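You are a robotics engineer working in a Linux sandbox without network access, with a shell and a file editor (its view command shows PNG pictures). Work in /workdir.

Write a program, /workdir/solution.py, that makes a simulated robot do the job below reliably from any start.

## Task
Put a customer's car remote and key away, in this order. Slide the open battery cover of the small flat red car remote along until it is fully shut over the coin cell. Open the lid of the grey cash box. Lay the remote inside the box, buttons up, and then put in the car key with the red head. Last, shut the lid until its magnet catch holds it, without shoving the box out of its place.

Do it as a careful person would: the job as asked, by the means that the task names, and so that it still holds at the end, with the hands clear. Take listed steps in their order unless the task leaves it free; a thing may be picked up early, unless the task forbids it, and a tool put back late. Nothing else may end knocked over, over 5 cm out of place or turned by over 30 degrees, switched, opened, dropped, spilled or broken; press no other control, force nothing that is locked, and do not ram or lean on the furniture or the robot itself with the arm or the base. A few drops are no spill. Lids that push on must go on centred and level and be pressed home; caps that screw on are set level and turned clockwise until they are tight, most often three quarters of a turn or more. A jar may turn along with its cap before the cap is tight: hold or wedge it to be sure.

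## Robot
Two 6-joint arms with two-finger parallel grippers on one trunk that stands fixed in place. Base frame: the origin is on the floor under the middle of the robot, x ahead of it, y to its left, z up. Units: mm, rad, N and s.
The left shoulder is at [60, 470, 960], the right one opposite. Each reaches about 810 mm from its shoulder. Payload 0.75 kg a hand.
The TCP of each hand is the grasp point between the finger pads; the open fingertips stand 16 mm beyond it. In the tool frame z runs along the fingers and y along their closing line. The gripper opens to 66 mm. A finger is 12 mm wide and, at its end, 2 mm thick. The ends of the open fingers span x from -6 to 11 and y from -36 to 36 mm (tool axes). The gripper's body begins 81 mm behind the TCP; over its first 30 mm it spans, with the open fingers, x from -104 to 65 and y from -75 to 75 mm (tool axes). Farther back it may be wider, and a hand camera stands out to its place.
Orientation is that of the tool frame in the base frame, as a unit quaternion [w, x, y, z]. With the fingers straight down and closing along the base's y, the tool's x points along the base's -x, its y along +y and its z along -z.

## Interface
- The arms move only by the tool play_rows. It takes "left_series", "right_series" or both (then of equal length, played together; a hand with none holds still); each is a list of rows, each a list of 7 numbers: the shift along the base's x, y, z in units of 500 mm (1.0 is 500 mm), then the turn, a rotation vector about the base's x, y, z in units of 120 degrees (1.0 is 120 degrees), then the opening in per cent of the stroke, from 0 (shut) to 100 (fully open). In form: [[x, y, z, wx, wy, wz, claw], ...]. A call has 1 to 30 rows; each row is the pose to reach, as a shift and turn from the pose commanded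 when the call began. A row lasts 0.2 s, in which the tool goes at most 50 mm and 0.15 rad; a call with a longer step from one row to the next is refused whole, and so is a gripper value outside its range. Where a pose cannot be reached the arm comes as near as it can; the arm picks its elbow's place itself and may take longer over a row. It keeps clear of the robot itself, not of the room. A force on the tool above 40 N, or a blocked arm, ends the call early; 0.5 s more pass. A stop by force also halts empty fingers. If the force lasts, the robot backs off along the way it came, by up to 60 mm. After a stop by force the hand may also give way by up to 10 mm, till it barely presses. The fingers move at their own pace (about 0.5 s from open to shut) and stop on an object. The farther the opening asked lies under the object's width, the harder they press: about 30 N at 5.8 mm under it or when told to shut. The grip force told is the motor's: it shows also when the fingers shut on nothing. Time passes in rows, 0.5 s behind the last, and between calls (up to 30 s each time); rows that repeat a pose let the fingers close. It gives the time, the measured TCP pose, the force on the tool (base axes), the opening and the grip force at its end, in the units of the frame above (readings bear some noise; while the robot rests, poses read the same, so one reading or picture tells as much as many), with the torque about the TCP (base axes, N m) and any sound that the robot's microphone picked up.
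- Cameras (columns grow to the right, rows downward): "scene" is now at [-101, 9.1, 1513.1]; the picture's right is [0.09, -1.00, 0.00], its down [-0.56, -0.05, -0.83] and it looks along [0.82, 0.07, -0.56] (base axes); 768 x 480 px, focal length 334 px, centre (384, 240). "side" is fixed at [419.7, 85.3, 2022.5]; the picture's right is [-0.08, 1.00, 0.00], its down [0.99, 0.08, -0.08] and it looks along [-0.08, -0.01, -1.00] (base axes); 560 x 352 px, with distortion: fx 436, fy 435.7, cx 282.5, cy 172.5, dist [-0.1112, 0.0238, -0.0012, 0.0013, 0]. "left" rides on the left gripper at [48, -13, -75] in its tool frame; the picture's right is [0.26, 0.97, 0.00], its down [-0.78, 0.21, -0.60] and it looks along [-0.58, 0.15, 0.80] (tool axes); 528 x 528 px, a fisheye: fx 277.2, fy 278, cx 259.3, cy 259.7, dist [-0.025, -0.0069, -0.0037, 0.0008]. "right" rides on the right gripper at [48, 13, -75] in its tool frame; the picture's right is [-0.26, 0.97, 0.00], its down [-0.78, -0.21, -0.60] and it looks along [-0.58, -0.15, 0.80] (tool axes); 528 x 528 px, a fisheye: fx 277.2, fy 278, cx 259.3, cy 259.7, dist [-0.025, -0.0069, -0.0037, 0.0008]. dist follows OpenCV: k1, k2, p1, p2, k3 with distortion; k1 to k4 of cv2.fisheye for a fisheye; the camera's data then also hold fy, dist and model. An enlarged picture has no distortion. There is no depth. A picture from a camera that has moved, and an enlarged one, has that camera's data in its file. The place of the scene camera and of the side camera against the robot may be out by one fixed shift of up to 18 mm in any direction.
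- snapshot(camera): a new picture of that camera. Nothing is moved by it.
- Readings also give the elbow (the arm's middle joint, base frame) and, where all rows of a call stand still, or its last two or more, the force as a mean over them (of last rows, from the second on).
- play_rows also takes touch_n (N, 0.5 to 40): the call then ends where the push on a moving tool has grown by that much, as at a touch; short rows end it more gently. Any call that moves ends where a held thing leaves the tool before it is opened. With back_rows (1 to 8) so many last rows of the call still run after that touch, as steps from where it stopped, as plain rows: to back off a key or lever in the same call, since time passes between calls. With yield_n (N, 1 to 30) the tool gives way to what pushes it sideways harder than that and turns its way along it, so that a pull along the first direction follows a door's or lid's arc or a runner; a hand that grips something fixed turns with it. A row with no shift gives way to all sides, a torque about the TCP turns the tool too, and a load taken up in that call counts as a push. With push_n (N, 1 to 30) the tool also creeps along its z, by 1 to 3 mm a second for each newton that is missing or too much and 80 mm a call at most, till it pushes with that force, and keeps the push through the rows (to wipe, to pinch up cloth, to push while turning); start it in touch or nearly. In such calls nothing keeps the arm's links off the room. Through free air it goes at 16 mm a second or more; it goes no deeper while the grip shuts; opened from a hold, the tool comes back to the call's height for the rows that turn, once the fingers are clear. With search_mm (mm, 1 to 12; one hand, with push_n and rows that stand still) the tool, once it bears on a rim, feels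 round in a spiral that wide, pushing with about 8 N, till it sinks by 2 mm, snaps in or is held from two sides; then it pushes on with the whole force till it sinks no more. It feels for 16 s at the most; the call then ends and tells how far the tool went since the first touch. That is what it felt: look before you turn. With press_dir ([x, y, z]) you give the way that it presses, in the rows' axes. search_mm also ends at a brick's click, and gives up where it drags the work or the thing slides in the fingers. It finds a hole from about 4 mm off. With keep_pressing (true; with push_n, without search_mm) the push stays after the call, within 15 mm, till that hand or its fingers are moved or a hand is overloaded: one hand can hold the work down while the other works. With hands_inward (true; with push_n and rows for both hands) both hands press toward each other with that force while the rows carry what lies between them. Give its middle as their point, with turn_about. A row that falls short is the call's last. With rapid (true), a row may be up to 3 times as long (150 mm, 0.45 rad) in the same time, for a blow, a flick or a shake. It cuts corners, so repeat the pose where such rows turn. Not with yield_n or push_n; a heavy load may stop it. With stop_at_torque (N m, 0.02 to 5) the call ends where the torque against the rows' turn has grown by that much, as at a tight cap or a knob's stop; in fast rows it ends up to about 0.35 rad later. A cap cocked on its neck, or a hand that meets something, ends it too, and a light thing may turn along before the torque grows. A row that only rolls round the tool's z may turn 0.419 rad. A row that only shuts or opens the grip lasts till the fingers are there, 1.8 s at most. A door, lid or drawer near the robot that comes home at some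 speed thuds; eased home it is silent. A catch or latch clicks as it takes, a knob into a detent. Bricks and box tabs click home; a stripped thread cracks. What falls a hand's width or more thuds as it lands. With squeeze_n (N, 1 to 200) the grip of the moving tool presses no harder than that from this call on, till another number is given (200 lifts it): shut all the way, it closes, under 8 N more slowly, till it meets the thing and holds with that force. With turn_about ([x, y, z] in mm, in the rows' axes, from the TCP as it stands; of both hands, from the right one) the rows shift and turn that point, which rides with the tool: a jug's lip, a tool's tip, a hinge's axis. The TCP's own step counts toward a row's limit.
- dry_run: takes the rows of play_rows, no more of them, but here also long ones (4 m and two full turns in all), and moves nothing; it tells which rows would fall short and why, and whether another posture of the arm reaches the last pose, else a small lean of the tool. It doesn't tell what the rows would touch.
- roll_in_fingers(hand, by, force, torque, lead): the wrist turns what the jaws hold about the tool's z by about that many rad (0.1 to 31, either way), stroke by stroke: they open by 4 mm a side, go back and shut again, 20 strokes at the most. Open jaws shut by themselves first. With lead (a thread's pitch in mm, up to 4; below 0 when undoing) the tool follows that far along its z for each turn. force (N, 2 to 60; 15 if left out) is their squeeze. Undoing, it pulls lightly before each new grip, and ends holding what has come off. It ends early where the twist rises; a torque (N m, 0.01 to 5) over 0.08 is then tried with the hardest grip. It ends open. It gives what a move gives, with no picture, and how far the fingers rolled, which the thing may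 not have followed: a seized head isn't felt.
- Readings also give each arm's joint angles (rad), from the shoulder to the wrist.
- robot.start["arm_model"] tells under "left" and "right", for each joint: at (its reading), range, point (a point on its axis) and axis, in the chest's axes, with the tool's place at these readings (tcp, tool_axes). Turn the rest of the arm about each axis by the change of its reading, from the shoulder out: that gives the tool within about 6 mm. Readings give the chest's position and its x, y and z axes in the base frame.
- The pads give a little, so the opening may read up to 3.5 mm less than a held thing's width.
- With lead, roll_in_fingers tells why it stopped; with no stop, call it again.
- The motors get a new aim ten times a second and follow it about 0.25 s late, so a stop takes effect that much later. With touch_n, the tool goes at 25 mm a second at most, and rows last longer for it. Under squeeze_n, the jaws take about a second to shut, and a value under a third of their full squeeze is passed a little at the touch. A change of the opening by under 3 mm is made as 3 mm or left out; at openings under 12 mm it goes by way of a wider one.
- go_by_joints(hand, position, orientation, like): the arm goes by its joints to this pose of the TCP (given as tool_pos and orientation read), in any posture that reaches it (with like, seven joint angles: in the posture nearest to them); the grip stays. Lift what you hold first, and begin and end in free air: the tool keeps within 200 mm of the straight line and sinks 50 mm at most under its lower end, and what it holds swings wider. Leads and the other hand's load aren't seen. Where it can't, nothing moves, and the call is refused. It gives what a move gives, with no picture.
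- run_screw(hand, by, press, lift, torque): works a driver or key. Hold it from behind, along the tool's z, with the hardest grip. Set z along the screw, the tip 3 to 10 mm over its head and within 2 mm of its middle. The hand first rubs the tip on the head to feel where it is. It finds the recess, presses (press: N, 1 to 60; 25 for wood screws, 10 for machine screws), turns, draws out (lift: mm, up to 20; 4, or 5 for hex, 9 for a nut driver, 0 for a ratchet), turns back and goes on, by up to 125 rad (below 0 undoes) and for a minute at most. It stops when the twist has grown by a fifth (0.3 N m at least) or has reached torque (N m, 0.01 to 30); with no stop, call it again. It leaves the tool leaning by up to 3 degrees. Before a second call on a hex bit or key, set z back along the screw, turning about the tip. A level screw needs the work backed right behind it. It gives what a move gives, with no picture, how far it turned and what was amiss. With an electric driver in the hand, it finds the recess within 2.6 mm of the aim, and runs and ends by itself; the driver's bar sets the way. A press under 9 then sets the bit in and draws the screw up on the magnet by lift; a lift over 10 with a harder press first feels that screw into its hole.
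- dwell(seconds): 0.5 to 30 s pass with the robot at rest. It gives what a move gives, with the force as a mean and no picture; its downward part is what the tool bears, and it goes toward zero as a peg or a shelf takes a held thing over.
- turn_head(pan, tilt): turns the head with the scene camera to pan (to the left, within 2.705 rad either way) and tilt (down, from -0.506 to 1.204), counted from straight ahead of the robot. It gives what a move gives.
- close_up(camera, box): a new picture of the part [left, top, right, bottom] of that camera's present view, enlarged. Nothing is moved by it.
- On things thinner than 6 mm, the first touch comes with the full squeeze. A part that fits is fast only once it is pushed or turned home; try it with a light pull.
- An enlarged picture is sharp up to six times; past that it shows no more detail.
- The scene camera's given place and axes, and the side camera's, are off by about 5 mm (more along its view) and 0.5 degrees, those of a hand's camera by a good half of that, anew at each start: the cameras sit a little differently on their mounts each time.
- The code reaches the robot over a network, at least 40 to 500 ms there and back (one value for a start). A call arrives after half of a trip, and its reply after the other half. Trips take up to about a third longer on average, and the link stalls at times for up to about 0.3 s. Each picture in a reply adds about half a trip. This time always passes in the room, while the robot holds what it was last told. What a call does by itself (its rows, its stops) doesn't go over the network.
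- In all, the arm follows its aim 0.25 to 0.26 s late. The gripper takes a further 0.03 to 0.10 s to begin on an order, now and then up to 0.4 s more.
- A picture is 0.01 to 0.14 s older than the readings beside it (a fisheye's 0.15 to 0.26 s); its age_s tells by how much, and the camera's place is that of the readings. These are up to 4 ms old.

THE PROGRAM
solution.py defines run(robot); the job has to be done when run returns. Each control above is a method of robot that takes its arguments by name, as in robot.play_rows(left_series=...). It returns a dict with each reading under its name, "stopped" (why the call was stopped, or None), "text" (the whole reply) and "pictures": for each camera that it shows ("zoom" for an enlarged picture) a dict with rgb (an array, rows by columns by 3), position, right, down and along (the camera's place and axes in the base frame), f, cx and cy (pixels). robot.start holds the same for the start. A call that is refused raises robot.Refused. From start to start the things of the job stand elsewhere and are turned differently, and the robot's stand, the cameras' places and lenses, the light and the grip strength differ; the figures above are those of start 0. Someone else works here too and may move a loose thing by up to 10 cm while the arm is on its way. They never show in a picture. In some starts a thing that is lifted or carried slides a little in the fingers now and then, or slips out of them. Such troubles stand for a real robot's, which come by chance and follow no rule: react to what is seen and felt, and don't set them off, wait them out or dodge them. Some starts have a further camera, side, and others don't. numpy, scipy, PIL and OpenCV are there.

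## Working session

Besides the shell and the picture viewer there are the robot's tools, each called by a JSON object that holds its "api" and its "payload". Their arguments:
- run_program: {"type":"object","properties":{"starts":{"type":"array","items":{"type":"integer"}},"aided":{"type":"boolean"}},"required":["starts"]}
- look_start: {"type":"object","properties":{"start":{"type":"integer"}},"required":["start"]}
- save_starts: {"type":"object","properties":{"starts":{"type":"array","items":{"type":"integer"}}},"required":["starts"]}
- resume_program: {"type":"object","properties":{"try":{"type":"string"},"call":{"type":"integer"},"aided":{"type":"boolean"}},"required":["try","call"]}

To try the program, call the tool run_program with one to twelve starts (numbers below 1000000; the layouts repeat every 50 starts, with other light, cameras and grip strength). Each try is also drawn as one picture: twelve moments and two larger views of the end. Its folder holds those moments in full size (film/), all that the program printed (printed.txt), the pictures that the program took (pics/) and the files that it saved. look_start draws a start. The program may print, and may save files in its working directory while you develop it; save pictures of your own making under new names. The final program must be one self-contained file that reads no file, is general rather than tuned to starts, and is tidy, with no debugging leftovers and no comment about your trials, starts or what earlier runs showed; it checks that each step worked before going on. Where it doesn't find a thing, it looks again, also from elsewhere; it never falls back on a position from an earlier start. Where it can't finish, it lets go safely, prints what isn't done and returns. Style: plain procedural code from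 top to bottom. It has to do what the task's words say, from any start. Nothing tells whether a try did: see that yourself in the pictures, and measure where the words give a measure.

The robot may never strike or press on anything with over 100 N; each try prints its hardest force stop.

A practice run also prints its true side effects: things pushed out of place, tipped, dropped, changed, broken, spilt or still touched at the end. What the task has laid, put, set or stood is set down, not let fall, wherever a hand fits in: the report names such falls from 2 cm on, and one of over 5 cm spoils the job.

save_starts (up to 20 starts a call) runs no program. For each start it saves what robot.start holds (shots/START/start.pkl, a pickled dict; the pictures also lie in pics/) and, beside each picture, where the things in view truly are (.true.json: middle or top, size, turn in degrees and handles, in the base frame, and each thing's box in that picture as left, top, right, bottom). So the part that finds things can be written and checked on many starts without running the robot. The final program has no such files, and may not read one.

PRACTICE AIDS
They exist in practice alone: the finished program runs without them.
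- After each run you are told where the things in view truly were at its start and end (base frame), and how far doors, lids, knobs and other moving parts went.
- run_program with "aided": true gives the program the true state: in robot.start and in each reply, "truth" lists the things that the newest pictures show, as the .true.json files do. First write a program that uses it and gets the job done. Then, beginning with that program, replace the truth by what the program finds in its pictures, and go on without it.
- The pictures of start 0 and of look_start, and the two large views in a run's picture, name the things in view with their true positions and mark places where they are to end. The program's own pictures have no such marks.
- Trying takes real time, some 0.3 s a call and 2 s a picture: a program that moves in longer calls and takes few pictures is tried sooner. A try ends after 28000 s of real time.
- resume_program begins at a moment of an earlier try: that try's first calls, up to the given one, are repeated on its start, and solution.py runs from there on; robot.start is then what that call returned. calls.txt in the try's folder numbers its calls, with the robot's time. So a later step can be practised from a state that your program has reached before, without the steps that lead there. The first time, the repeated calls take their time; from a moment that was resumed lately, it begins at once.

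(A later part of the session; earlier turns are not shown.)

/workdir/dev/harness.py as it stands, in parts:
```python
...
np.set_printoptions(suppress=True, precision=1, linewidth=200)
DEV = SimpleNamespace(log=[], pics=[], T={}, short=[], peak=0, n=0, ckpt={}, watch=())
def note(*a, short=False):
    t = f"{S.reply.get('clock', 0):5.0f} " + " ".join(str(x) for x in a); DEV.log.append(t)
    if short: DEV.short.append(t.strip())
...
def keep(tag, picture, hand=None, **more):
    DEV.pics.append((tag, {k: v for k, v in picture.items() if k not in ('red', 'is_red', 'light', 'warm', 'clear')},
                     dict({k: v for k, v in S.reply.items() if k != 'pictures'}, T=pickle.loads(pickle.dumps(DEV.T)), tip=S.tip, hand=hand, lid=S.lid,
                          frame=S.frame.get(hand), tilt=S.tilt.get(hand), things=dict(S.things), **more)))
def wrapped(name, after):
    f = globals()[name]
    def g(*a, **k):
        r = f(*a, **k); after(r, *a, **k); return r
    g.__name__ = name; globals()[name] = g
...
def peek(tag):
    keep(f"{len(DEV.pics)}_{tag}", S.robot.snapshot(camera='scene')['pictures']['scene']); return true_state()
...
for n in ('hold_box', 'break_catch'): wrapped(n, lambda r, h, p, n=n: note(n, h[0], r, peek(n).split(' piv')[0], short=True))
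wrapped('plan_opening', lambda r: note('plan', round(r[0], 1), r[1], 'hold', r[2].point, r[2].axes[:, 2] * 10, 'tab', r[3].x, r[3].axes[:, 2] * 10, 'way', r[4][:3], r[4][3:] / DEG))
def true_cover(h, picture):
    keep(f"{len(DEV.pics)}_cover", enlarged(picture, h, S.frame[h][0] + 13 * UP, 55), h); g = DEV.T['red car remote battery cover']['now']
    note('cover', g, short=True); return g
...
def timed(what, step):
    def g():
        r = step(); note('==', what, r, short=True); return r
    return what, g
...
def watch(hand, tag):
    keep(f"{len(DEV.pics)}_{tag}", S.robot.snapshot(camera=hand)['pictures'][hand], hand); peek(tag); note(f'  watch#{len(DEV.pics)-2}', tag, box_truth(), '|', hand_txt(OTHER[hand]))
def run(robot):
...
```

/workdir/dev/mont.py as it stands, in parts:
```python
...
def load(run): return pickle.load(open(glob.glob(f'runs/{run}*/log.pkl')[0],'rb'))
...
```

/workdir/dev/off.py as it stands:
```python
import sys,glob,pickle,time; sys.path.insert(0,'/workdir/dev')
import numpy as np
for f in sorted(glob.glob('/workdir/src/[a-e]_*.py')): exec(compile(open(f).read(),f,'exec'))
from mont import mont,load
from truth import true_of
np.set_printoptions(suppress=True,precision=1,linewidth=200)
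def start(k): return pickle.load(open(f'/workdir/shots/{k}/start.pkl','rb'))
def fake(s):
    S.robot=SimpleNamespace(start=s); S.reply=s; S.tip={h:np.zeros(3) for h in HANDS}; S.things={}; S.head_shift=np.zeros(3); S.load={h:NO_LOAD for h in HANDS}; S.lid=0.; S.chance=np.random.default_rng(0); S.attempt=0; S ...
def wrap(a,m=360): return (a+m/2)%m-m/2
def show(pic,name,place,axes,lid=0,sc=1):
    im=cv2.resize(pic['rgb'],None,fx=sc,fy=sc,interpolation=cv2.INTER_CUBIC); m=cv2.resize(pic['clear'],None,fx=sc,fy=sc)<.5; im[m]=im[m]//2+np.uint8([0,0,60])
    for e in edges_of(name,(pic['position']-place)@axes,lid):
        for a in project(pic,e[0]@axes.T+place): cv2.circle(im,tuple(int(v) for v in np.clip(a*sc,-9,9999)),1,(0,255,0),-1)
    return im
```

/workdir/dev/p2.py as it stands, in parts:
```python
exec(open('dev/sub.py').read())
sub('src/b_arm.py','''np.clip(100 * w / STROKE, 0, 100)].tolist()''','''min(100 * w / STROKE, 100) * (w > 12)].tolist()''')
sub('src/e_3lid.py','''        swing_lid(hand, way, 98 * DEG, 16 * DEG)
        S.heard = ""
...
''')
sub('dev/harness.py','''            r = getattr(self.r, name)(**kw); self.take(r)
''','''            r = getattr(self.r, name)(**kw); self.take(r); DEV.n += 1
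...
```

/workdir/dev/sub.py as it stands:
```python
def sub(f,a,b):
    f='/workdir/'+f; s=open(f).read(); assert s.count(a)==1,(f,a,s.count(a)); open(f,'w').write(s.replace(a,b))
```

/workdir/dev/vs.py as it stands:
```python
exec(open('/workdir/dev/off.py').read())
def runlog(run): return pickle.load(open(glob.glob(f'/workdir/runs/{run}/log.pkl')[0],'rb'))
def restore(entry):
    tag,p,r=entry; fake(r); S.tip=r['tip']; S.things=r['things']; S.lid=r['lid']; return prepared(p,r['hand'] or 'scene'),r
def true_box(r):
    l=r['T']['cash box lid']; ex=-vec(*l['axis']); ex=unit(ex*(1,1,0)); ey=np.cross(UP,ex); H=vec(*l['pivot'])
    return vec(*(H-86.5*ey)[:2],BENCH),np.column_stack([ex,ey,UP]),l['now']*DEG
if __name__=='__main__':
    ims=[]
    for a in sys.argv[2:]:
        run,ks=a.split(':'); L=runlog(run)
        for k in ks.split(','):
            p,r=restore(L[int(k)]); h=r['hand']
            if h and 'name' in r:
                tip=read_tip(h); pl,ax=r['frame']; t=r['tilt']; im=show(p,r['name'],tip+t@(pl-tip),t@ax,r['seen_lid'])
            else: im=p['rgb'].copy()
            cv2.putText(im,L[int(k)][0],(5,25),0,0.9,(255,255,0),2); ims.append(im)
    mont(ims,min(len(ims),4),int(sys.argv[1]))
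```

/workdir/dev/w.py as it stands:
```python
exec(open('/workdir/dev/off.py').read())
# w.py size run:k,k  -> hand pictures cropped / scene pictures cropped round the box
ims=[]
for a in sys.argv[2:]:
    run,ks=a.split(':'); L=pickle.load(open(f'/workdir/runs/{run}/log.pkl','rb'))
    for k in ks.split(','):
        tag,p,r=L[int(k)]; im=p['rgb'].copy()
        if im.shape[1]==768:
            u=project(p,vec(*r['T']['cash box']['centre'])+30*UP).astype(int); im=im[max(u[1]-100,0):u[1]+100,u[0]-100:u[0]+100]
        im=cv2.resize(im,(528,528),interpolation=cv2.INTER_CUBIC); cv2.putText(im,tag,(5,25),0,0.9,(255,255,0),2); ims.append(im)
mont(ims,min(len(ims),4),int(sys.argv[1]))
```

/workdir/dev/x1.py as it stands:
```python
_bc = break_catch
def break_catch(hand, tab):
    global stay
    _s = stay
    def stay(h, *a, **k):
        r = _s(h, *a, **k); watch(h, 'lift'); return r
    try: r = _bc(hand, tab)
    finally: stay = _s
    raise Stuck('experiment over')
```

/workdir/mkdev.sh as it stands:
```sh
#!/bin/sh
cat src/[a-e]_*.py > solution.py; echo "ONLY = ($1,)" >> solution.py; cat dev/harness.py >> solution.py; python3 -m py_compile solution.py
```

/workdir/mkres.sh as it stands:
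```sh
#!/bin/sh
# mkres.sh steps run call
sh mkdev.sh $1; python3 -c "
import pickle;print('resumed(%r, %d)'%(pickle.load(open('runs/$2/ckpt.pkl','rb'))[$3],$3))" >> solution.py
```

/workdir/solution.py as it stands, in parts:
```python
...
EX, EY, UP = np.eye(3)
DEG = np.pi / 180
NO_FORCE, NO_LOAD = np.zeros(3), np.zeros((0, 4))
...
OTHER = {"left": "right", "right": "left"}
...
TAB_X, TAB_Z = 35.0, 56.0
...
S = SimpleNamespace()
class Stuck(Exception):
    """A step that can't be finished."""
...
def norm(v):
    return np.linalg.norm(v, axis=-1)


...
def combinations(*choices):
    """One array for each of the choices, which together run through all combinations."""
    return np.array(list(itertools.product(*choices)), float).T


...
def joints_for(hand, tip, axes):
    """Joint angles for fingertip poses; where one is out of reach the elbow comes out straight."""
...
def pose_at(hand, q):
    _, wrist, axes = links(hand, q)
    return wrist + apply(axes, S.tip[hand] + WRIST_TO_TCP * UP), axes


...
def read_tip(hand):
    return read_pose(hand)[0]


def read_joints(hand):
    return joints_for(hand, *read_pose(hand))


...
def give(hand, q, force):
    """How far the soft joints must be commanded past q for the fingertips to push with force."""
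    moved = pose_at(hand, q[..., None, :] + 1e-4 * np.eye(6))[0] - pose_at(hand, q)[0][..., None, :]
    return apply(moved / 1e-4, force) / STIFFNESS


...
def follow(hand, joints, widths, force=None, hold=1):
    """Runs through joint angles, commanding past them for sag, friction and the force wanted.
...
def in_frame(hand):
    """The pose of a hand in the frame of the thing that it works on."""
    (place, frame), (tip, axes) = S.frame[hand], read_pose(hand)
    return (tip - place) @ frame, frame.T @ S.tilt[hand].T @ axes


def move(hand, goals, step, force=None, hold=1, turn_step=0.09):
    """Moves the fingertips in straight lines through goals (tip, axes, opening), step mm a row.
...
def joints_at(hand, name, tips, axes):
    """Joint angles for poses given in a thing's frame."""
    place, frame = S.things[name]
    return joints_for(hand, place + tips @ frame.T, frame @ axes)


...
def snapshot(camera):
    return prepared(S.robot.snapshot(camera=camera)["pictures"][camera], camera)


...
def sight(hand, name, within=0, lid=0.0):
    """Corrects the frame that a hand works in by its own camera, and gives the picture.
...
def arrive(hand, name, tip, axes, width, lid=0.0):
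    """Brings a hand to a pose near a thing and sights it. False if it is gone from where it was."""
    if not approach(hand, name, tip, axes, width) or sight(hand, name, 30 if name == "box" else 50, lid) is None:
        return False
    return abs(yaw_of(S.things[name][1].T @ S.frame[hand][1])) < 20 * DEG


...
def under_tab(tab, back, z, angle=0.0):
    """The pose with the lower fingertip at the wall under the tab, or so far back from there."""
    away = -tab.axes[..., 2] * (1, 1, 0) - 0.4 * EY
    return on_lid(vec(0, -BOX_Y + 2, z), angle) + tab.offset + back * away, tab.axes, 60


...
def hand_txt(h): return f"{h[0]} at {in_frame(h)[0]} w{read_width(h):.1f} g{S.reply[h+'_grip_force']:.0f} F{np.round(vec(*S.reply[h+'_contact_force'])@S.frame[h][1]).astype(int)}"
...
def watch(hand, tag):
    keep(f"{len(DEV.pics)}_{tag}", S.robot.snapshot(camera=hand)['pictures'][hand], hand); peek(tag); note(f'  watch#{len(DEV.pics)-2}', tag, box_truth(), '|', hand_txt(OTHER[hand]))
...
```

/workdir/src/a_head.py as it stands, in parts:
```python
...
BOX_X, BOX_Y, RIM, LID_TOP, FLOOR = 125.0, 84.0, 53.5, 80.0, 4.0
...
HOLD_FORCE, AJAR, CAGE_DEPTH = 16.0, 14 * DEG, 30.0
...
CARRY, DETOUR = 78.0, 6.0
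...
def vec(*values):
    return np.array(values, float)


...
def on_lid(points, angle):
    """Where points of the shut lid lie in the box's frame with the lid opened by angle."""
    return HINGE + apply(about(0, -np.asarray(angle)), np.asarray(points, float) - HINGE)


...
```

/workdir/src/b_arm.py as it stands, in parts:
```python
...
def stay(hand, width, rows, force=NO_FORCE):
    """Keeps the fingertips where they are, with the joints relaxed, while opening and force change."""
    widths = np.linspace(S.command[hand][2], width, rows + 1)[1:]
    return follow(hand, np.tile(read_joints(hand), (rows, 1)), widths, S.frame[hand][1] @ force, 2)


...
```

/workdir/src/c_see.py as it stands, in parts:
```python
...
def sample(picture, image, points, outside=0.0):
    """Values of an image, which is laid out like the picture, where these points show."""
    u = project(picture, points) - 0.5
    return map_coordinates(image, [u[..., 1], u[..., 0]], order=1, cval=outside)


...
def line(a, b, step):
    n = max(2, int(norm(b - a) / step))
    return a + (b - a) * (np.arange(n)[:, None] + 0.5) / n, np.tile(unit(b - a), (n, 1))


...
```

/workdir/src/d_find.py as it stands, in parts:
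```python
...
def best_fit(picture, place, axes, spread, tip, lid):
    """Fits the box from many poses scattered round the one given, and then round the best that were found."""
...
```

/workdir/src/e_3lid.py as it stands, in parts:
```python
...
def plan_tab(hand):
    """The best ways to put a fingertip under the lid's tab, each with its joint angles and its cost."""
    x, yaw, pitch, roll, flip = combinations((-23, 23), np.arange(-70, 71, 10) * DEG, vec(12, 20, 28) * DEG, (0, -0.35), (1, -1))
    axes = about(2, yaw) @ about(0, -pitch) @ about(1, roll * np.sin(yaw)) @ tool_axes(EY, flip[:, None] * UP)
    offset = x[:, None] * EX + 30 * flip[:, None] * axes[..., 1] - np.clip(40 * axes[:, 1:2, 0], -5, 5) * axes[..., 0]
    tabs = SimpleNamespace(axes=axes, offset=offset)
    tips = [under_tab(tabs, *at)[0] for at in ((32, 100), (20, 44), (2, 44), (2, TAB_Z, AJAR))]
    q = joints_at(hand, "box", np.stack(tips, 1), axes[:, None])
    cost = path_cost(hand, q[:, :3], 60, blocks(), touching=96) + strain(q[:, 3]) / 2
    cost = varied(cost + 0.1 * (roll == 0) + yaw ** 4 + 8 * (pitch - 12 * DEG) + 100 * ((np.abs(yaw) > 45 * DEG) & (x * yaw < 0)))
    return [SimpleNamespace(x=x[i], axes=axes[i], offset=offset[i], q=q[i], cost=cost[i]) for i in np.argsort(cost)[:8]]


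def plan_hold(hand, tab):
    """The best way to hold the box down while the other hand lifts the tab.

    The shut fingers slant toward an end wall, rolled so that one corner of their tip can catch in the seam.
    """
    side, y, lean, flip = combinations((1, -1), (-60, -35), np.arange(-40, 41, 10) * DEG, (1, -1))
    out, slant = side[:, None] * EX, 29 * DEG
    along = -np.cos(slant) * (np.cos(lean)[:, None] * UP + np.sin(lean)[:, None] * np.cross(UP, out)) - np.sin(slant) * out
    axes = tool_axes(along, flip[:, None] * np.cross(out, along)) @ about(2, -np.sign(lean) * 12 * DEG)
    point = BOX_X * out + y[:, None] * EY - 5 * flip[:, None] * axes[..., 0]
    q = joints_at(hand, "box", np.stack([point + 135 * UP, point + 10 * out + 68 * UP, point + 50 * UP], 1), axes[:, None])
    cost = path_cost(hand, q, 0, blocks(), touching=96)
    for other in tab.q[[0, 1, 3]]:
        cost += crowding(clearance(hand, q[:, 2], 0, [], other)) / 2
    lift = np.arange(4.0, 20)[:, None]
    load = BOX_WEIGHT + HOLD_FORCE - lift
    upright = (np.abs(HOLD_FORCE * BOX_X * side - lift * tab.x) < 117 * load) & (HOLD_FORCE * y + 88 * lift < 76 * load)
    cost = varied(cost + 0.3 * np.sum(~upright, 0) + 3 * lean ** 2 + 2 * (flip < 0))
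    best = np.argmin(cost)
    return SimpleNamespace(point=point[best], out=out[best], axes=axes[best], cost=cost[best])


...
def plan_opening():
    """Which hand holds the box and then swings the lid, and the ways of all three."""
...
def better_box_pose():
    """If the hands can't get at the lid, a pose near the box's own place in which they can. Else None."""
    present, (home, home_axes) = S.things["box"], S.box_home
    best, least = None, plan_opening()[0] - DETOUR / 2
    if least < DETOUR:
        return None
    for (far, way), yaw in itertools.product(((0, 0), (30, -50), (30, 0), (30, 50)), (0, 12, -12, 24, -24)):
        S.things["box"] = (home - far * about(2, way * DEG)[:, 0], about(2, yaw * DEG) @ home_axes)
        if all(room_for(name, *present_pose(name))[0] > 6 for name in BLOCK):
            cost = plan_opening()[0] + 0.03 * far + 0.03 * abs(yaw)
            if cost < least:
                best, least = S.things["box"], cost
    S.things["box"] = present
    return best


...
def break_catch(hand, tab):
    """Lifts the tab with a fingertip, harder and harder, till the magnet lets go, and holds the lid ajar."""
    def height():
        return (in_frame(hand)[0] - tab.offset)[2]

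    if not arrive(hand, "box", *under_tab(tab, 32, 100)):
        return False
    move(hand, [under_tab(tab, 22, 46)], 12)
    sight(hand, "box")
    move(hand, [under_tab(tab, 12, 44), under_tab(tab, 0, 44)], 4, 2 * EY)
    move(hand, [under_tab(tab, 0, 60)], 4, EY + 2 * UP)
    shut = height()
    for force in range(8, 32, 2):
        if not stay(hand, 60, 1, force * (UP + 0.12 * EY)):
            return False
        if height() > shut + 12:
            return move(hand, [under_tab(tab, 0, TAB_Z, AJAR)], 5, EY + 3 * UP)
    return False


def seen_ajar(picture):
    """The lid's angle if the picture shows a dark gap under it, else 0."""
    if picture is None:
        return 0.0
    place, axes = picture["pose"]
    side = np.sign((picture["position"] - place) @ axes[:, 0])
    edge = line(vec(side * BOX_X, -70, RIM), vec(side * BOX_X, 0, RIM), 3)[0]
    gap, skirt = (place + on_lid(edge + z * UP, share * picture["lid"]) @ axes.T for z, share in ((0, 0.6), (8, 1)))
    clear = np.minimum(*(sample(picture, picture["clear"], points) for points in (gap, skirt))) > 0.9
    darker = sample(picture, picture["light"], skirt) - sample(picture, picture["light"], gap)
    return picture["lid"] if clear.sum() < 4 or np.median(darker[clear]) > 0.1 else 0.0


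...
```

```bash
cd /workdir; cat > dev/p3.py <<'E'
exec(open('dev/sub.py').read())
sub('src/e_3lid.py',''' + 8 * (pitch - 12 * DEG) + 100 * ((np.abs(yaw) > 45 * DEG) & (x * yaw < 0)))
    return [SimpleNamespace(x=x[i], axes=axes[i], offset=offset[i], q=q[i], cost=cost[i]) for i in np.argsort(cost)[:8]]''',''' + 8 * (pitch - 12 * DEG))
    best = [i for side in (-1, 1) for i in np.argsort(cost + 1000 * (x * side < 0))[:4]]
    return [SimpleNamespace(x=x[i], axes=axes[i], offset=offset[i], q=q[i], cost=cost[i]) for i in sorted(best, key=cost.item)]''')
sub('src/e_3lid.py','''combinations((-23, 23),''','''combinations((-25, 25),''')
sub('src/e_3lid.py','''0.3 * np.sum(~upright, 0)''','''0.6 * np.sum(~upright, 0)''')
sub('dev/harness.py','''    keep(f"{len(DEV.pics)}_{tag}", S.robot.snapshot(camera=hand)['pictures'][hand], hand); peek(tag); note(f'  watch#{len(DEV.pics)-2}', tag,''','''    for h in (hand, OTHER[hand]): keep(f"{len(DEV.pics)}_{tag}", S.robot.snapshot(camera=h)['pictures'][h], h)
    peek(tag); note(f'  watch#{len(DEV.pics)-3}', tag,''')
E
python3 dev/p3.py; sed -i "s/    raise Stuck('experiment over')/    watch(hand, 'end'); raise Stuck('experiment over')/" dev/x1.py; sh mkres.sh 1 043_start31 46; cat dev/x1.py >> solution.py; sed -n 46,48p runs/043_start31/calls.txt
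```

```text
46 104.2 s close_up
47 111.9 s play_rows
48 112.0 s snapshot
```

{"api": "resume_program", "payload": {"try": "043_start31", "call": 46, "aided": true}}

```text
start 31: the program ran to its end; ended at 155 s after 38 calls; force stops 0; side effects: none; picture: runs/044_start31/film.png
truly, at the start (base frame, mm): red car remote battery cover middle [421.0, -81.0, 894.0], slid to 24.0 (shut 0.0, open 24.0); cash box lid middle [478.0, 97.0, 956.0], turned to -0.0 degrees (shut 0.0, open 105.0); red car remote middle [422.0, -82.0, 886.0], turned -112.0 degrees; car key middle [344.0, 342.0, 883.0], turned 114.0 degrees; blister pack middle [451.0, 429.0, 884.0], turned -88.0 degrees; blister pack middle [450.0, 519.0, 884.0], turned -87.0 degrees; blister pack middle [451.0, 609.0, 884.0], turned -91.0 degrees; access card middle [497.0, -372.0, 883.0], turned -91.0 degrees; battery pack middle [520.0, -620.0, 906.0], turned -82.0 degrees; card tray middle [530.0, -320.0, 886.0], turned -90.0 degrees; access card middle [563.0, -372.0, 883.0], turned -89.0 degrees; access card middle [497.0, -268.0, 883.0], turned -91.0 degrees; battery pack middle [510.0, -730.0, 906.0], turned -95.0 degrees; access card middle [563.0, -268.0, 883.0], turned -90.0 degrees
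truly, at the end (base frame, mm): red car remote battery cover middle [338.0, -75.0, 894.0], slid to 23.6 (shut 0.0, open 24.0); cash box lid middle [436.0, 102.0, 956.0], turned to -0.0 degrees (shut 0.0, open 105.0); red car remote middle [339.0, -75.0, 886.0], turned -112.0 degrees; car key middle [344.0, 342.0, 883.0], turned 114.0 degrees; blister pack middle [450.0, 519.0, 884.0], turned -87.0 degrees; blister pack middle [451.0, 429.0, 884.0], turned -88.0 degrees; blister pack middle [451.0, 609.0, 884.0], turned -91.0 degrees; access card middle [497.0, -372.0, 883.0], turned -91.0 degrees; battery pack middle [520.0, -620.0, 906.0], turned -82.0 degrees; card tray middle [530.0, -320.0, 886.0], turned -90.0 degrees; access card middle [497.0, -268.0, 883.0], turned -91.0 degrees; access card middle [563.0, -372.0, 883.0], turned -89.0 degrees; battery pack middle [510.0, -730.0, 906.0], turned -95.0 degrees; access card middle [563.0, -268.0, 883.0], turned -90.0 degrees
truly, parts that move: red car remote battery cover slides from 0 (shut) to 24 (open) mm: 24 at the start, 23.6 to 24 on the way, 23.6 at the end; cash box lid turns from 0 (shut) to 105 (open) degrees: -0 at the start, -0 to 14.7 on the way, -0 at the end; red car remote lock button slides from 0 (shut) to 2 (open) mm: -0 at the start, -0 to -0 on the way, -0 at the end; red car remote unlock button slides from 0 (shut) to 2 (open) mm: -0 at the start, -0 to -0 on the way, -0 at the end; label printer print button slides from 0 (shut) to 2 (open) mm: -0 at the start, -0 to -0 on the way, -0 at the end; electronics bench cards drawer slides from 0 (shut) to 330 (open) mm: 0 at the start, 0 to 0 on the way, 0 at the end; label printer lid turns from 0 (shut) to 100 (open) degrees: -0 at the start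, -0 to -0 on the way, -0 at the end
Not done: opening the box (experiment over).
125 hold_box r True lid -0.0; 145 break_catch l True lid 14.7; 145 HEARD click
```

```bash
cd /workdir; cut -c1-200 runs/044_start31/log.txt | awk '$1>=125' | sed -n 1,30p; python3 dev/w.py 400 044_start31:8,9,11,12 044_start31:$(python3 -c "
import pickle;n=len(pickle.load(open('/workdir/runs/044_start31/log.pkl','rb')));print(f'{n-3},{n-2},{n-1}')")
```

```text
  125  move r at [-124.2  -32.    44.6] w0.0 g17 F[-7  2 25] e [0.1 3.5 0.5]
  125 hold_box r True lid -0.0
  130  travel l e [ 0.4 -1.5 -5.5] q [-0.27, 0.99, 0.73, -1.24, 1.39, -0.2]
  130 sight#4 box ok q0.86 lid0 d [-8.5 13.5 -1.2] tilt [ 2.  -0.2  0. ] tip [ -30.5 -119.9  121.2]
  133  move l at [ -20.2 -108.2   64.3] w60.8 g0 F[ 0 -3  5] e [ 1.8  0.2 -7.2]
  133 sight#5 box ok q0.81 lid-0 d [-10.6  19.2  -3.7] tilt [ 1.2 -0.3  0. ] tip [ -26.8 -107.9   66.9]
  136  move l at [-39.4 -87.3  63.4] w60.8 g0 F[-15 -22  -4] e [ 0.5  2.  -6.1]
  138  move l at [-38.5 -88.   74.6] w61.6 g1 F[  0   0 -14] e [  1.4   1.2 -10.9]
  140  stay l at [-37.8 -87.1  75.6] w61.9 g5 F[  3   3 -12]
  140   watch#6 lift box [438.0, 99.0, 907.0] lid 0.2 piv [359.0, 67.0, 935.0] axis [0.38, -0.92, 0.0] | r at [-122.4  -31.4   44.6] w0.0 g16 F[-9  3 24]
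  141  stay l at [-37.  -86.3  78.7] w61.9 g5 F[  5   3 -15]
  141   watch#9 lift box [437.0, 100.0, 909.0] lid 0.3 piv [358.0, 66.0, 937.0] axis [0.39, -0.92, -0.02] | r at [-122.2  -31.3   44.3] w0.0 g17 F[-7  2 25]
  143  stay l at [-38.3 -85.1  94.5] w60.0 g2 F[  2  -1 -12]
  143   watch#12 lift box [436.0, 100.0, 907.0] lid 6.0 piv [357.0, 67.0, 935.0] axis [0.39, -0.92, 0.0] | r at [-120.9  -30.6   44.5] w0.0 g16 F[-6  0 25]
  145  move l at [-40.9 -82.2 120.1] w60.0 g2 F[  2   0 -10] e [-1.   1.5 -2.2]
  145 break_catch l True lid 14.7
  145   watch#16 end box [436.0, 100.0, 907.0] lid 14.6 piv [357.0, 67.0, 935.0] axis [0.39, -0.92, 0.0] | r at [-120.9  -30.6   44.5] w0.0 g17 F[-7  0 25]
  145 HEARD click
  150  travel l e [-2.1  2.   8.9] q [0.0, -0.14, 1.39, 0.0, 1.89, 0.0]
  154  travel r e [-4.3  6.2  6.4] q [0.0, -0.14, 1.39, 0.0, 1.89, 0.0]
```

View /workdir/v/m.png

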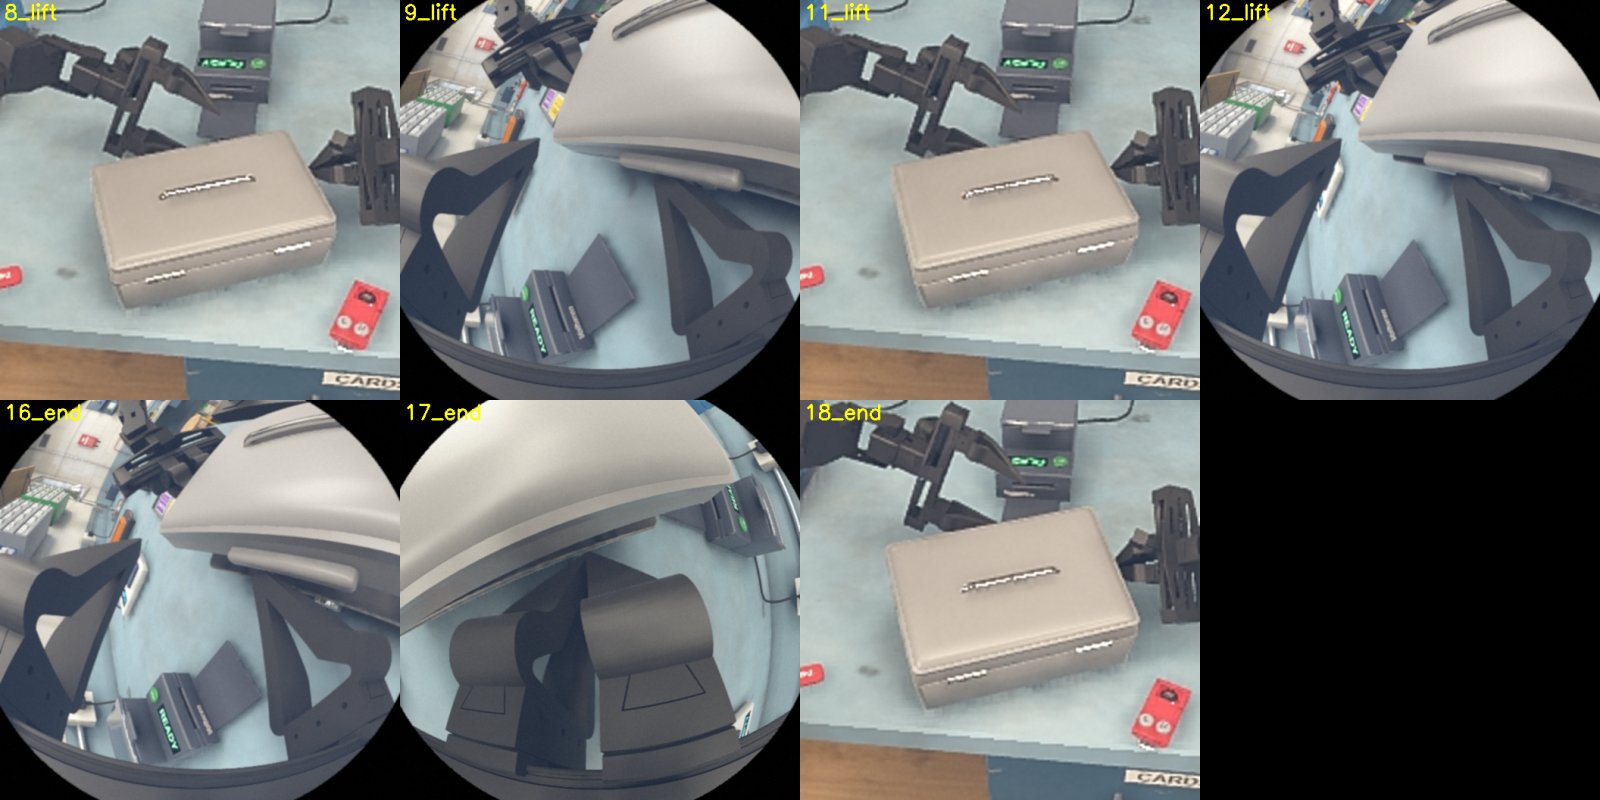

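```bash
cd /workdir; cat > dev/x2.py <<'E'
def break_catch(hand, tab):
    def height(): return (in_frame(hand)[0] - tab.offset)[2]
    arrive(hand, "box", *under_tab(tab, 32, 100))
    move(hand, [under_tab(tab, 22, 46)], 12)
    sight(hand, "box")
    watch(hand, 'before')
    base = tab.offset.copy()
    for dx, low, step, force in ((0, 40, 25, 12), (50, 40, 25, 12), (50, 36, 40, 12), (50, 40, 12, 12)):
        tab.offset = base + dx * EX * -np.sign(tab.x)
        move(hand, [under_tab(tab, 12, low), under_tab(tab, 0, low)], 4, 2 * EY)
        q = joints_at(hand, 'box', *under_tab(tab, 0, TAB_Z)[:2]) * 0
        place, frame = S.frame[hand]; tip, axes, _ = under_tab(tab, 0, TAB_Z + 4)
        q1 = joints_for(hand, place + frame @ tip, S.tilt[hand] @ frame @ axes); q0 = read_joints(hand)
        q1 = q1 + give(hand, q1, frame @ (force * UP))
        n = int(norm(pose_at(hand, q1)[0] - read_tip(hand)) / step) + 1
        follow(hand, q0 + (q1 - q0) * np.arange(1, n + 1)[:, None] / n, [60] * n, frame @ (2 * EY), 2)
        note('brisk', dx, low, step, n, hand_txt(hand)); watch(hand, 'brisk')
        move(hand, [under_tab(tab, 0, 42)], 6, NO_FORCE); move(hand, [under_tab(tab, 14, 42)], 6, NO_FORCE); note(peek('x'))
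    raise Stuck('experiment over')
E
sh mkres.sh 1 043_start31 46; cat dev/x2.py >> solution.py
```

```text
(no output)
```

{"api": "resume_program", "payload": {"try": "043_start31", "call": 46, "aided": true}}

```text
start 31: the program ran to its end; ended at 176 s after 54 calls; force stops 0; side effects: none; picture: runs/045_start31/film.png
truly, at the start (base frame, mm): red car remote battery cover middle [421.0, -81.0, 894.0], slid to 24.0 (shut 0.0, open 24.0); cash box lid middle [478.0, 97.0, 956.0], turned to -0.0 degrees (shut 0.0, open 105.0); red car remote middle [422.0, -82.0, 886.0], turned -112.0 degrees; car key middle [344.0, 342.0, 883.0], turned 114.0 degrees; blister pack middle [451.0, 429.0, 884.0], turned -88.0 degrees; blister pack middle [450.0, 519.0, 884.0], turned -87.0 degrees; blister pack middle [451.0, 609.0, 884.0], turned -91.0 degrees; access card middle [497.0, -372.0, 883.0], turned -91.0 degrees; battery pack middle [520.0, -620.0, 906.0], turned -82.0 degrees; card tray middle [530.0, -320.0, 886.0], turned -90.0 degrees; access card middle [563.0, -372.0, 883.0], turned -89.0 degrees; access card middle [497.0, -268.0, 883.0], turned -91.0 degrees; battery pack middle [510.0, -730.0, 906.0], turned -95.0 degrees; access card middle [563.0, -268.0, 883.0], turned -90.0 degrees
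truly, at the end (base frame, mm): red car remote battery cover middle [338.0, -75.0, 894.0], slid to 23.6 (shut 0.0, open 24.0); cash box lid middle [438.0, 108.0, 956.0], turned to -0.0 degrees (shut 0.0, open 105.0); red car remote middle [339.0, -75.0, 886.0], turned -112.0 degrees; car key middle [344.0, 342.0, 883.0], turned 114.0 degrees; blister pack middle [451.0, 429.0, 884.0], turned -88.0 degrees; blister pack middle [450.0, 519.0, 884.0], turned -87.0 degrees; blister pack middle [451.0, 609.0, 884.0], turned -91.0 degrees; access card middle [497.0, -372.0, 883.0], turned -91.0 degrees; battery pack middle [520.0, -620.0, 906.0], turned -82.0 degrees; card tray middle [530.0, -320.0, 886.0], turned -90.0 degrees; access card middle [563.0, -372.0, 883.0], turned -89.0 degrees; access card middle [497.0, -268.0, 883.0], turned -91.0 degrees; battery pack middle [510.0, -730.0, 906.0], turned -95.0 degrees; access card middle [563.0, -268.0, 883.0], turned -90.0 degrees
truly, parts that move: red car remote battery cover slides from 0 (shut) to 24 (open) mm: 24 at the start, 23.6 to 24 on the way, 23.6 at the end; cash box lid turns from 0 (shut) to 105 (open) degrees: -0 at the start, -0 to 12.8 on the way, -0 at the end; red car remote lock button slides from 0 (shut) to 2 (open) mm: -0 at the start, -0 to -0 on the way, -0 at the end; red car remote unlock button slides from 0 (shut) to 2 (open) mm: -0 at the start, -0 to -0 on the way, -0 at the end; label printer print button slides from 0 (shut) to 2 (open) mm: -0 at the start, -0 to -0 on the way, -0 at the end; electronics bench cards drawer slides from 0 (shut) to 330 (open) mm: 0 at the start, 0 to 0 on the way, 0 at the end; label printer lid turns from 0 (shut) to 100 (open) degrees: -0 at the start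, -0 to -0 on the way, -0 at the end
Not done: opening the box (experiment over).
124 hold_box r True lid -0.0; 137 HEARD click
```

```bash
cd /workdir; grep -E "brisk|STOP|watch" runs/045_start31/log.txt | cut -c1-200
```

```text
  132   watch#6 before box [440.0, 99.0, 907.0] lid -0.0 piv [360.0, 67.0, 935.0] axis [0.37, -0.93, 0.0] | r at [-122.3  -32.6   48.1] w0.0 g17 F[-11   8  26]
  137 brisk 0 40 25 3 l at [-43.3 -86.1 118.1] w60.4 g1 F[-1 -2 -9]
  137   watch#9 brisk box [435.0, 102.0, 907.0] lid 12.8 piv [356.0, 68.0, 935.0] axis [0.39, -0.92, 0.0] | r at [-118.   -30.7   48.3] w0.0 g16 F[-6  4 25]
  147 brisk 50 40 25 3 l at [  6.5 -83.2 106.9] w61.2 g2 F[ -1   2 -16]
  147   watch#13 brisk box [437.0, 104.0, 920.0] lid 0.1 piv [354.0, 71.0, 932.0] axis [0.36, -0.93, 0.0] | r at [-112.   -16.1    1.1] w0.0 g16 F[-1 -1 10]
  154 brisk 50 36 40 2 l at [  7.  -84.5 104.1] w61.2 g3 F[  0   2 -15]
  154   watch#17 brisk box [438.0, 105.0, 919.0] lid 0.1 piv [355.0, 73.0, 932.0] axis [0.36, -0.93, 0.0] | r at [-112.   -16.     1.1] w0.0 g16 F[-3 -2  8]
  162 brisk 50 40 12 5 l at [  6.6 -83.9 105.5] w61.2 g3 F[ -2   1 -16]
  162   watch#21 brisk box [438.0, 107.0, 920.0] lid 0.1 piv [355.0, 73.0, 932.0] axis [0.37, -0.93, 0.0] | r at [-112.   -16.     1.1] w0.0 g17 F[-1 -2  9]
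```

```bash
cd /workdir; python3 dev/w.py 400 044_start31:7,10,13,17 045_start31:7,10,14,15
```

```text
(no output)
```

View /workdir/v/m.png

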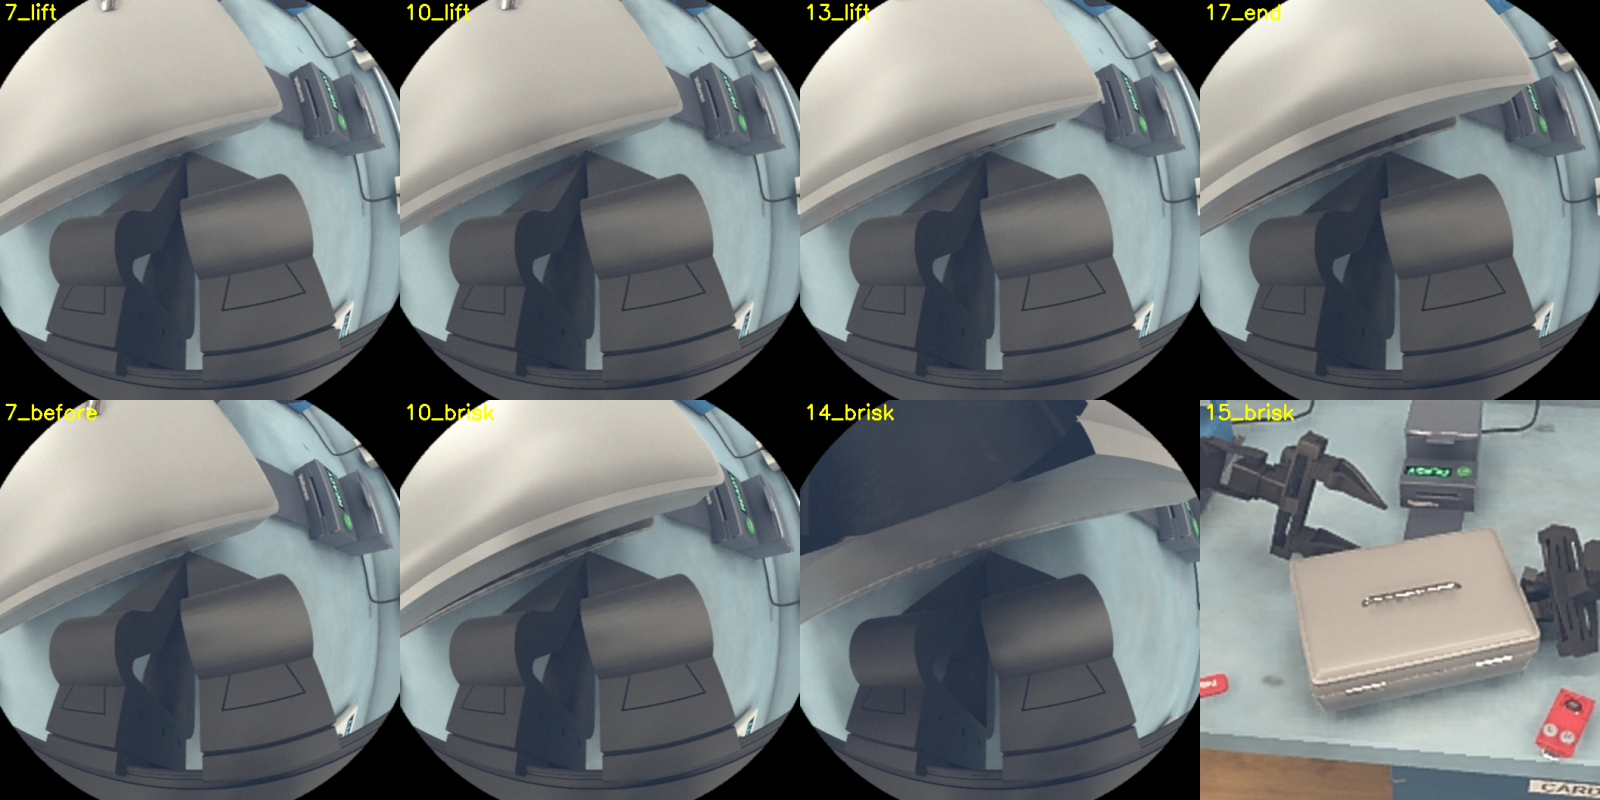

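```bash
cd /workdir; grep -B1 " ajar" runs/04[012]_*/log.txt runs/03[6-9]*/log.txt | grep -E "sight|ajar" | cut -c1-110; 
```

```text
runs/040_start34/log.txt-   81 sight#11 box ok q0.81 d [ -5.9 -28.4   3.1] tilt [ 0.9 -1.9  0. ] tip [-142.7  
runs/040_start34/log.txt:   81 ajar 15.1
runs/040_start7/log.txt-   77 sight#11 box ok q0.46 d [ 7.4 -0.6 -5.6] tilt [-1.1 -0.9  0. ] tip [145.  -33.7 
runs/040_start7/log.txt:   77 ajar 17.3
runs/041_start34/log.txt-   88 sight#11 box ok q0.94 lid17 d [-17.8 -18.6   8.2] tilt [ 3.9 -3.9  0. ] tip [-1
runs/041_start34/log.txt:   88 ajar 17 lid 17.0
runs/042_start31/log.txt-  251 sight#30 box ok q0.64 lid10 d [11.7 14.  13.9] tilt [5.5 4.  0. ] tip [-146.6  
runs/042_start31/log.txt:  251 ajar 10 lid 0.0
runs/042_start31/log.txt-  474 sight#52 box ok q0.57 lid10 d [ 9.6 17.9 10. ] tilt [2.6 5.  0. ] tip [-142.8  
runs/042_start31/log.txt:  474 ajar 10 lid -0.0
runs/042_start31/log.txt-  569 sight#63 box ok q0.60 lid10 d [ 2.9 14.2 10.6] tilt [2. 5. 0.] tip [-150.7  -30
runs/042_start31/log.txt:  569 ajar 10 lid -0.0
runs/042_start31/log.txt-  816 sight#83 box ok q0.61 lid9 d [-14.5   2.6  -5. ] tilt [2.4 0.5 0. ] tip [150.  
runs/042_start31/log.txt:  816 ajar 9 lid -0.0
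runs/042_start34/log.txt-  139 sight#21 box ok q0.80 lid13 d [-18.3 -23.7   7. ] tilt [ 3.6 -3.8  0. ] tip [-1
runs/042_start34/log.txt:  139 ajar 13 lid 12.6
```

```bash
cd /workdir; python3 dev/vs.py 400 042_start31:29,30,52,83 042_start34:20,21 041_start34:11 040_start7:11
```

```text
(no output)
```

View /workdir/v/m.png

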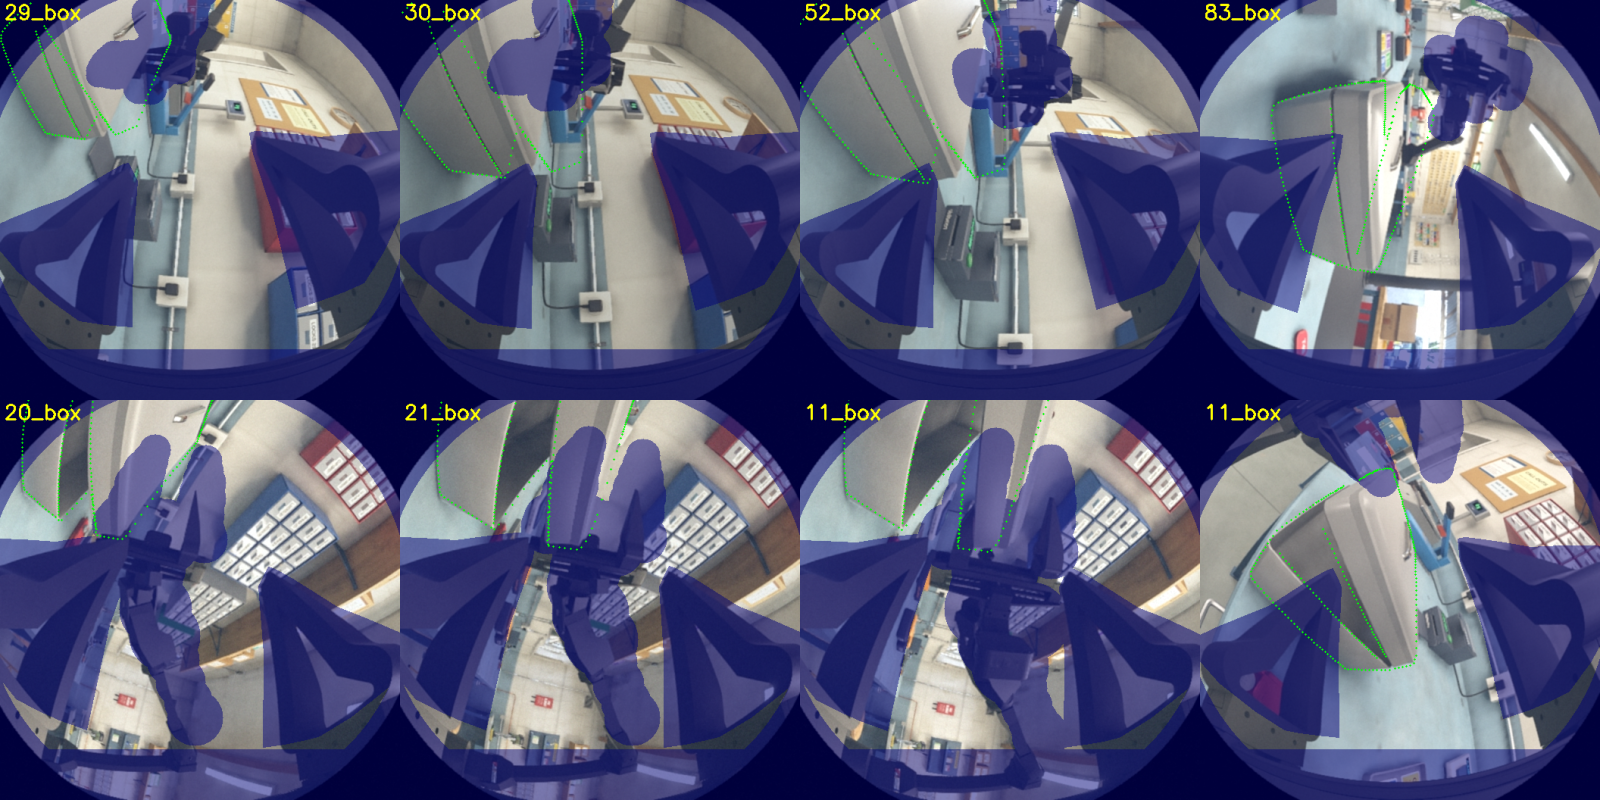

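```bash
cd /workdir; cat > dev/t17.py <<'E'
exec(open('/workdir/dev/vs.py').read().split("if __name__")[0])
for a in sys.argv[1:]:
    run,ks=a.split(':'); L=runlog(run)
    for k in ks.split(','):
        p,r=restore(L[int(k)]); h=r['hand']; tip=read_tip(h); pl,ax=r['frame']; t=r['tilt']; S.chance=np.random.default_rng(0)
        place,axes,q,lid=best_fit(p,tip+t@(pl-tip),t@ax,vec(5,5,3,.025,.025,.04),tip,AJAR)
        q0=best_fit(p,tip+t@(pl-tip),t@ax,vec(12,12,8,.08,.08,.07),tip,0.)[2]
        side=np.sign((p["position"]-place)@axes[:,0]); edge=line(vec(side*BOX_X,-70,RIM),vec(side*BOX_X,0,RIM),3)[0]
        pts=[place+on_lid(edge+z*UP,s*lid)@axes.T for z,s in ((0,.6),(8,1),(-8,0))]
        c=[sample(p,p['clear'],x)>.9 for x in pts]; l=[sample(p,p['light'],x) for x in pts]
        print(run,k,f"q{q:.2f} q0 {q0:.2f} lid{lid/DEG:.0f}",[(int((c[0]&c[i]).sum()),round(float(np.median((l[i]-l[0])[c[0]&c[i]])),2)) for i in (1,2)])
E
OMP_NUM_THREADS=1 python3 dev/t17.py 042_start31:29,30,51,52,63,82,83 042_start34:20,21 041_start34:10,11 040_start7:10,11 040_start34:10,11 2>&1 | grep -v -i warn
```

```text
  return _methods._mean(a, axis=axis, dtype=dtype,
  ret = ret.dtype.type(ret / rcount)
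042_start31 29 q0.64 q0 1.00 lid14 [(21, 0.34), (23, -0.06)]
042_start31 30 q0.63 q0 0.99 lid10 [(21, 0.23), (22, -0.05)]
042_start31 51 q0.54 q0 0.90 lid10 [(23, 0.17), (23, -0.07)]
042_start31 52 q0.57 q0 0.93 lid10 [(23, 0.22), (19, -0.06)]
042_start31 63 q0.60 q0 0.92 lid10 [(23, 0.24), (22, -0.05)]
042_start31 82 q0.46 q0 0.48 lid9 [(3, 0.3), (4, -0.06)]
042_start31 83 q0.61 q0 0.76 lid8 [(23, 0.38), (8, -0.05)]
042_start34 20 q0.79 q0 0.66 lid13 [(15, 0.69), (22, 0.55)]
042_start34 21 q0.81 q0 0.89 lid13 [(1, 0.88), (18, 0.64)]
041_start34 10 q0.83 q0 0.55 lid18 [(6, 0.75), (19, 0.57)]
041_start34 11 q0.95 q0 0.78 lid18 [(0, nan), (9, 0.56)]
040_start7 10 q0.70 q0 0.65 lid16 [(6, 0.28), (8, 0.24)]
040_start7 11 q0.68 q0 0.58 lid16 [(15, 0.3), (9, 0.21)]
040_start34 10 q0.79 q0 0.52 lid16 [(10, 0.71), (21, 0.57)]
040_start34 11 q0.93 q0 0.86 lid17 [(0, nan), (9, 0.62)]
```

```bash
cd /workdir; cat > dev/p4.py <<'E'
exec(open('dev/sub.py').read())
sub('src/e_3lid.py','''    move(hand, [under_tab(tab, 12, 44), under_tab(tab, 0, 44)], 4, 2 * EY)
    move(hand, [under_tab(tab, 0, 60)], 4, EY + 2 * UP)
    shut = height()
    for force in range(8, 32, 2):
        if not stay(hand, 60, 1, force * (UP + 0.12 * EY)):
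            return False
        if height() > shut + 12:
            return move(hand, [under_tab(tab, 0, TAB_Z, AJAR)], 5, EY + 3 * UP)
    return False
''','''    move(hand, [under_tab(tab, 12, 42), under_tab(tab, 0, 42)], 4, 2 * EY)
    for force in range(12 + 2 * min(S.attempt, 2), 29, 4):
        if not move(hand, [under_tab(tab, 0, 60)], 14, force * UP + 2 * EY, hold=2):
            return False
        if height() > TAB_Z + 16:
            return move(hand, [under_tab(tab, 0, TAB_Z, AJAR)], 5, EY + 3 * UP)
    return False
''')
sub('src/e_3lid.py','''"""Lifts the tab with a fingertip, harder and harder, till the magnet lets go, and holds the lid ajar."""''','''"""Lifts the tab with a fingertip, briskly so that the magnet lets go before the box tips, and holds the lid ajar."""''')
sub('src/e_3lid.py','''    gap, skirt = (place + on_lid(edge + z * UP, share * picture["lid"]) @ axes.T for z, share in ((0, 0.6), (8, 1)))
    clear = np.minimum(*(sample(picture, picture["clear"], points) for points in (gap, skirt))) > 0.9
    darker = sample(picture, picture["light"], skirt) - sample(picture, picture["light"], gap)
    return picture["lid"] if clear.sum() < 4 or np.median(darker[clear]) > 0.1 else 0.0
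''','''    gap, wall = (place + points @ axes.T for points in (on_lid(edge, 0.5 * picture["lid"]), edge - 6 * UP))
    clear = np.minimum(*(sample(picture, picture["clear"], points) for points in (gap, wall))) > 0.9
    darker = sample(picture, picture["light"], wall) - sample(picture, picture["light"], gap)
    return picture["lid"] if clear.sum() < 3 or np.median(darker[clear]) > 0.07 else 0.0
''')
sub('src/e_3lid.py','''    present, (home, home_axes) = S.things["box"], S.box_home
    best, least = None, plan_opening()[0] - DETOUR / 2
    if least < DETOUR:
        return None
    for (far, way), yaw in itertools.product(((0, 0), (30, -50), (30, 0), (30, 50)), (0, 12, -12, 24, -24)):
''','''    present, attempt, (home, home_axes) = S.things["box"], S.attempt, S.box_home
    S.attempt = 0
    best, least = None, plan_opening()[0] - DETOUR / 2
    for (far, way), yaw in itertools.product(((0, 0), (30, -50), (30, 0), (30, 50)), (0, 12, -12, 24, -24)):
        if best is None and least < DETOUR:
            break
''')
sub('src/e_3lid.py','''    S.things["box"] = present
    return best''','''    S.things["box"], S.attempt = present, attempt
    return best''')
sub('dev/harness.py','''wrapped('plan_opening', lambda r: note(''','''wrapped('plan_opening', lambda r: DEV.quiet or note(''')
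sub('dev/harness.py','''watch=())''','''quiet=False)''')
sub('dev/harness.py','''def true_cover(''','''_bbp = better_box_pose
def better_box_pose():
    DEV.quiet = True; r = _bbp(); DEV.quiet = False; return r
def true_cover(''')
sub('dev/harness.py','''        r = step(); note('==', what, r, short=True); return r''','''        r = step(); b = DEV.T['cash box']; note('==', what.split()[0][:4] + '-' + what.split()[2][:3], r, f"[{b['centre'][0]:.0f} {b['centre'][1]:.0f} {b['yaw']:.0f}]", short=True); return r''')
E
python3 dev/p4.py; sh mkdev.sh 0,1,2,3,4,5
```

```text
(no output)
```

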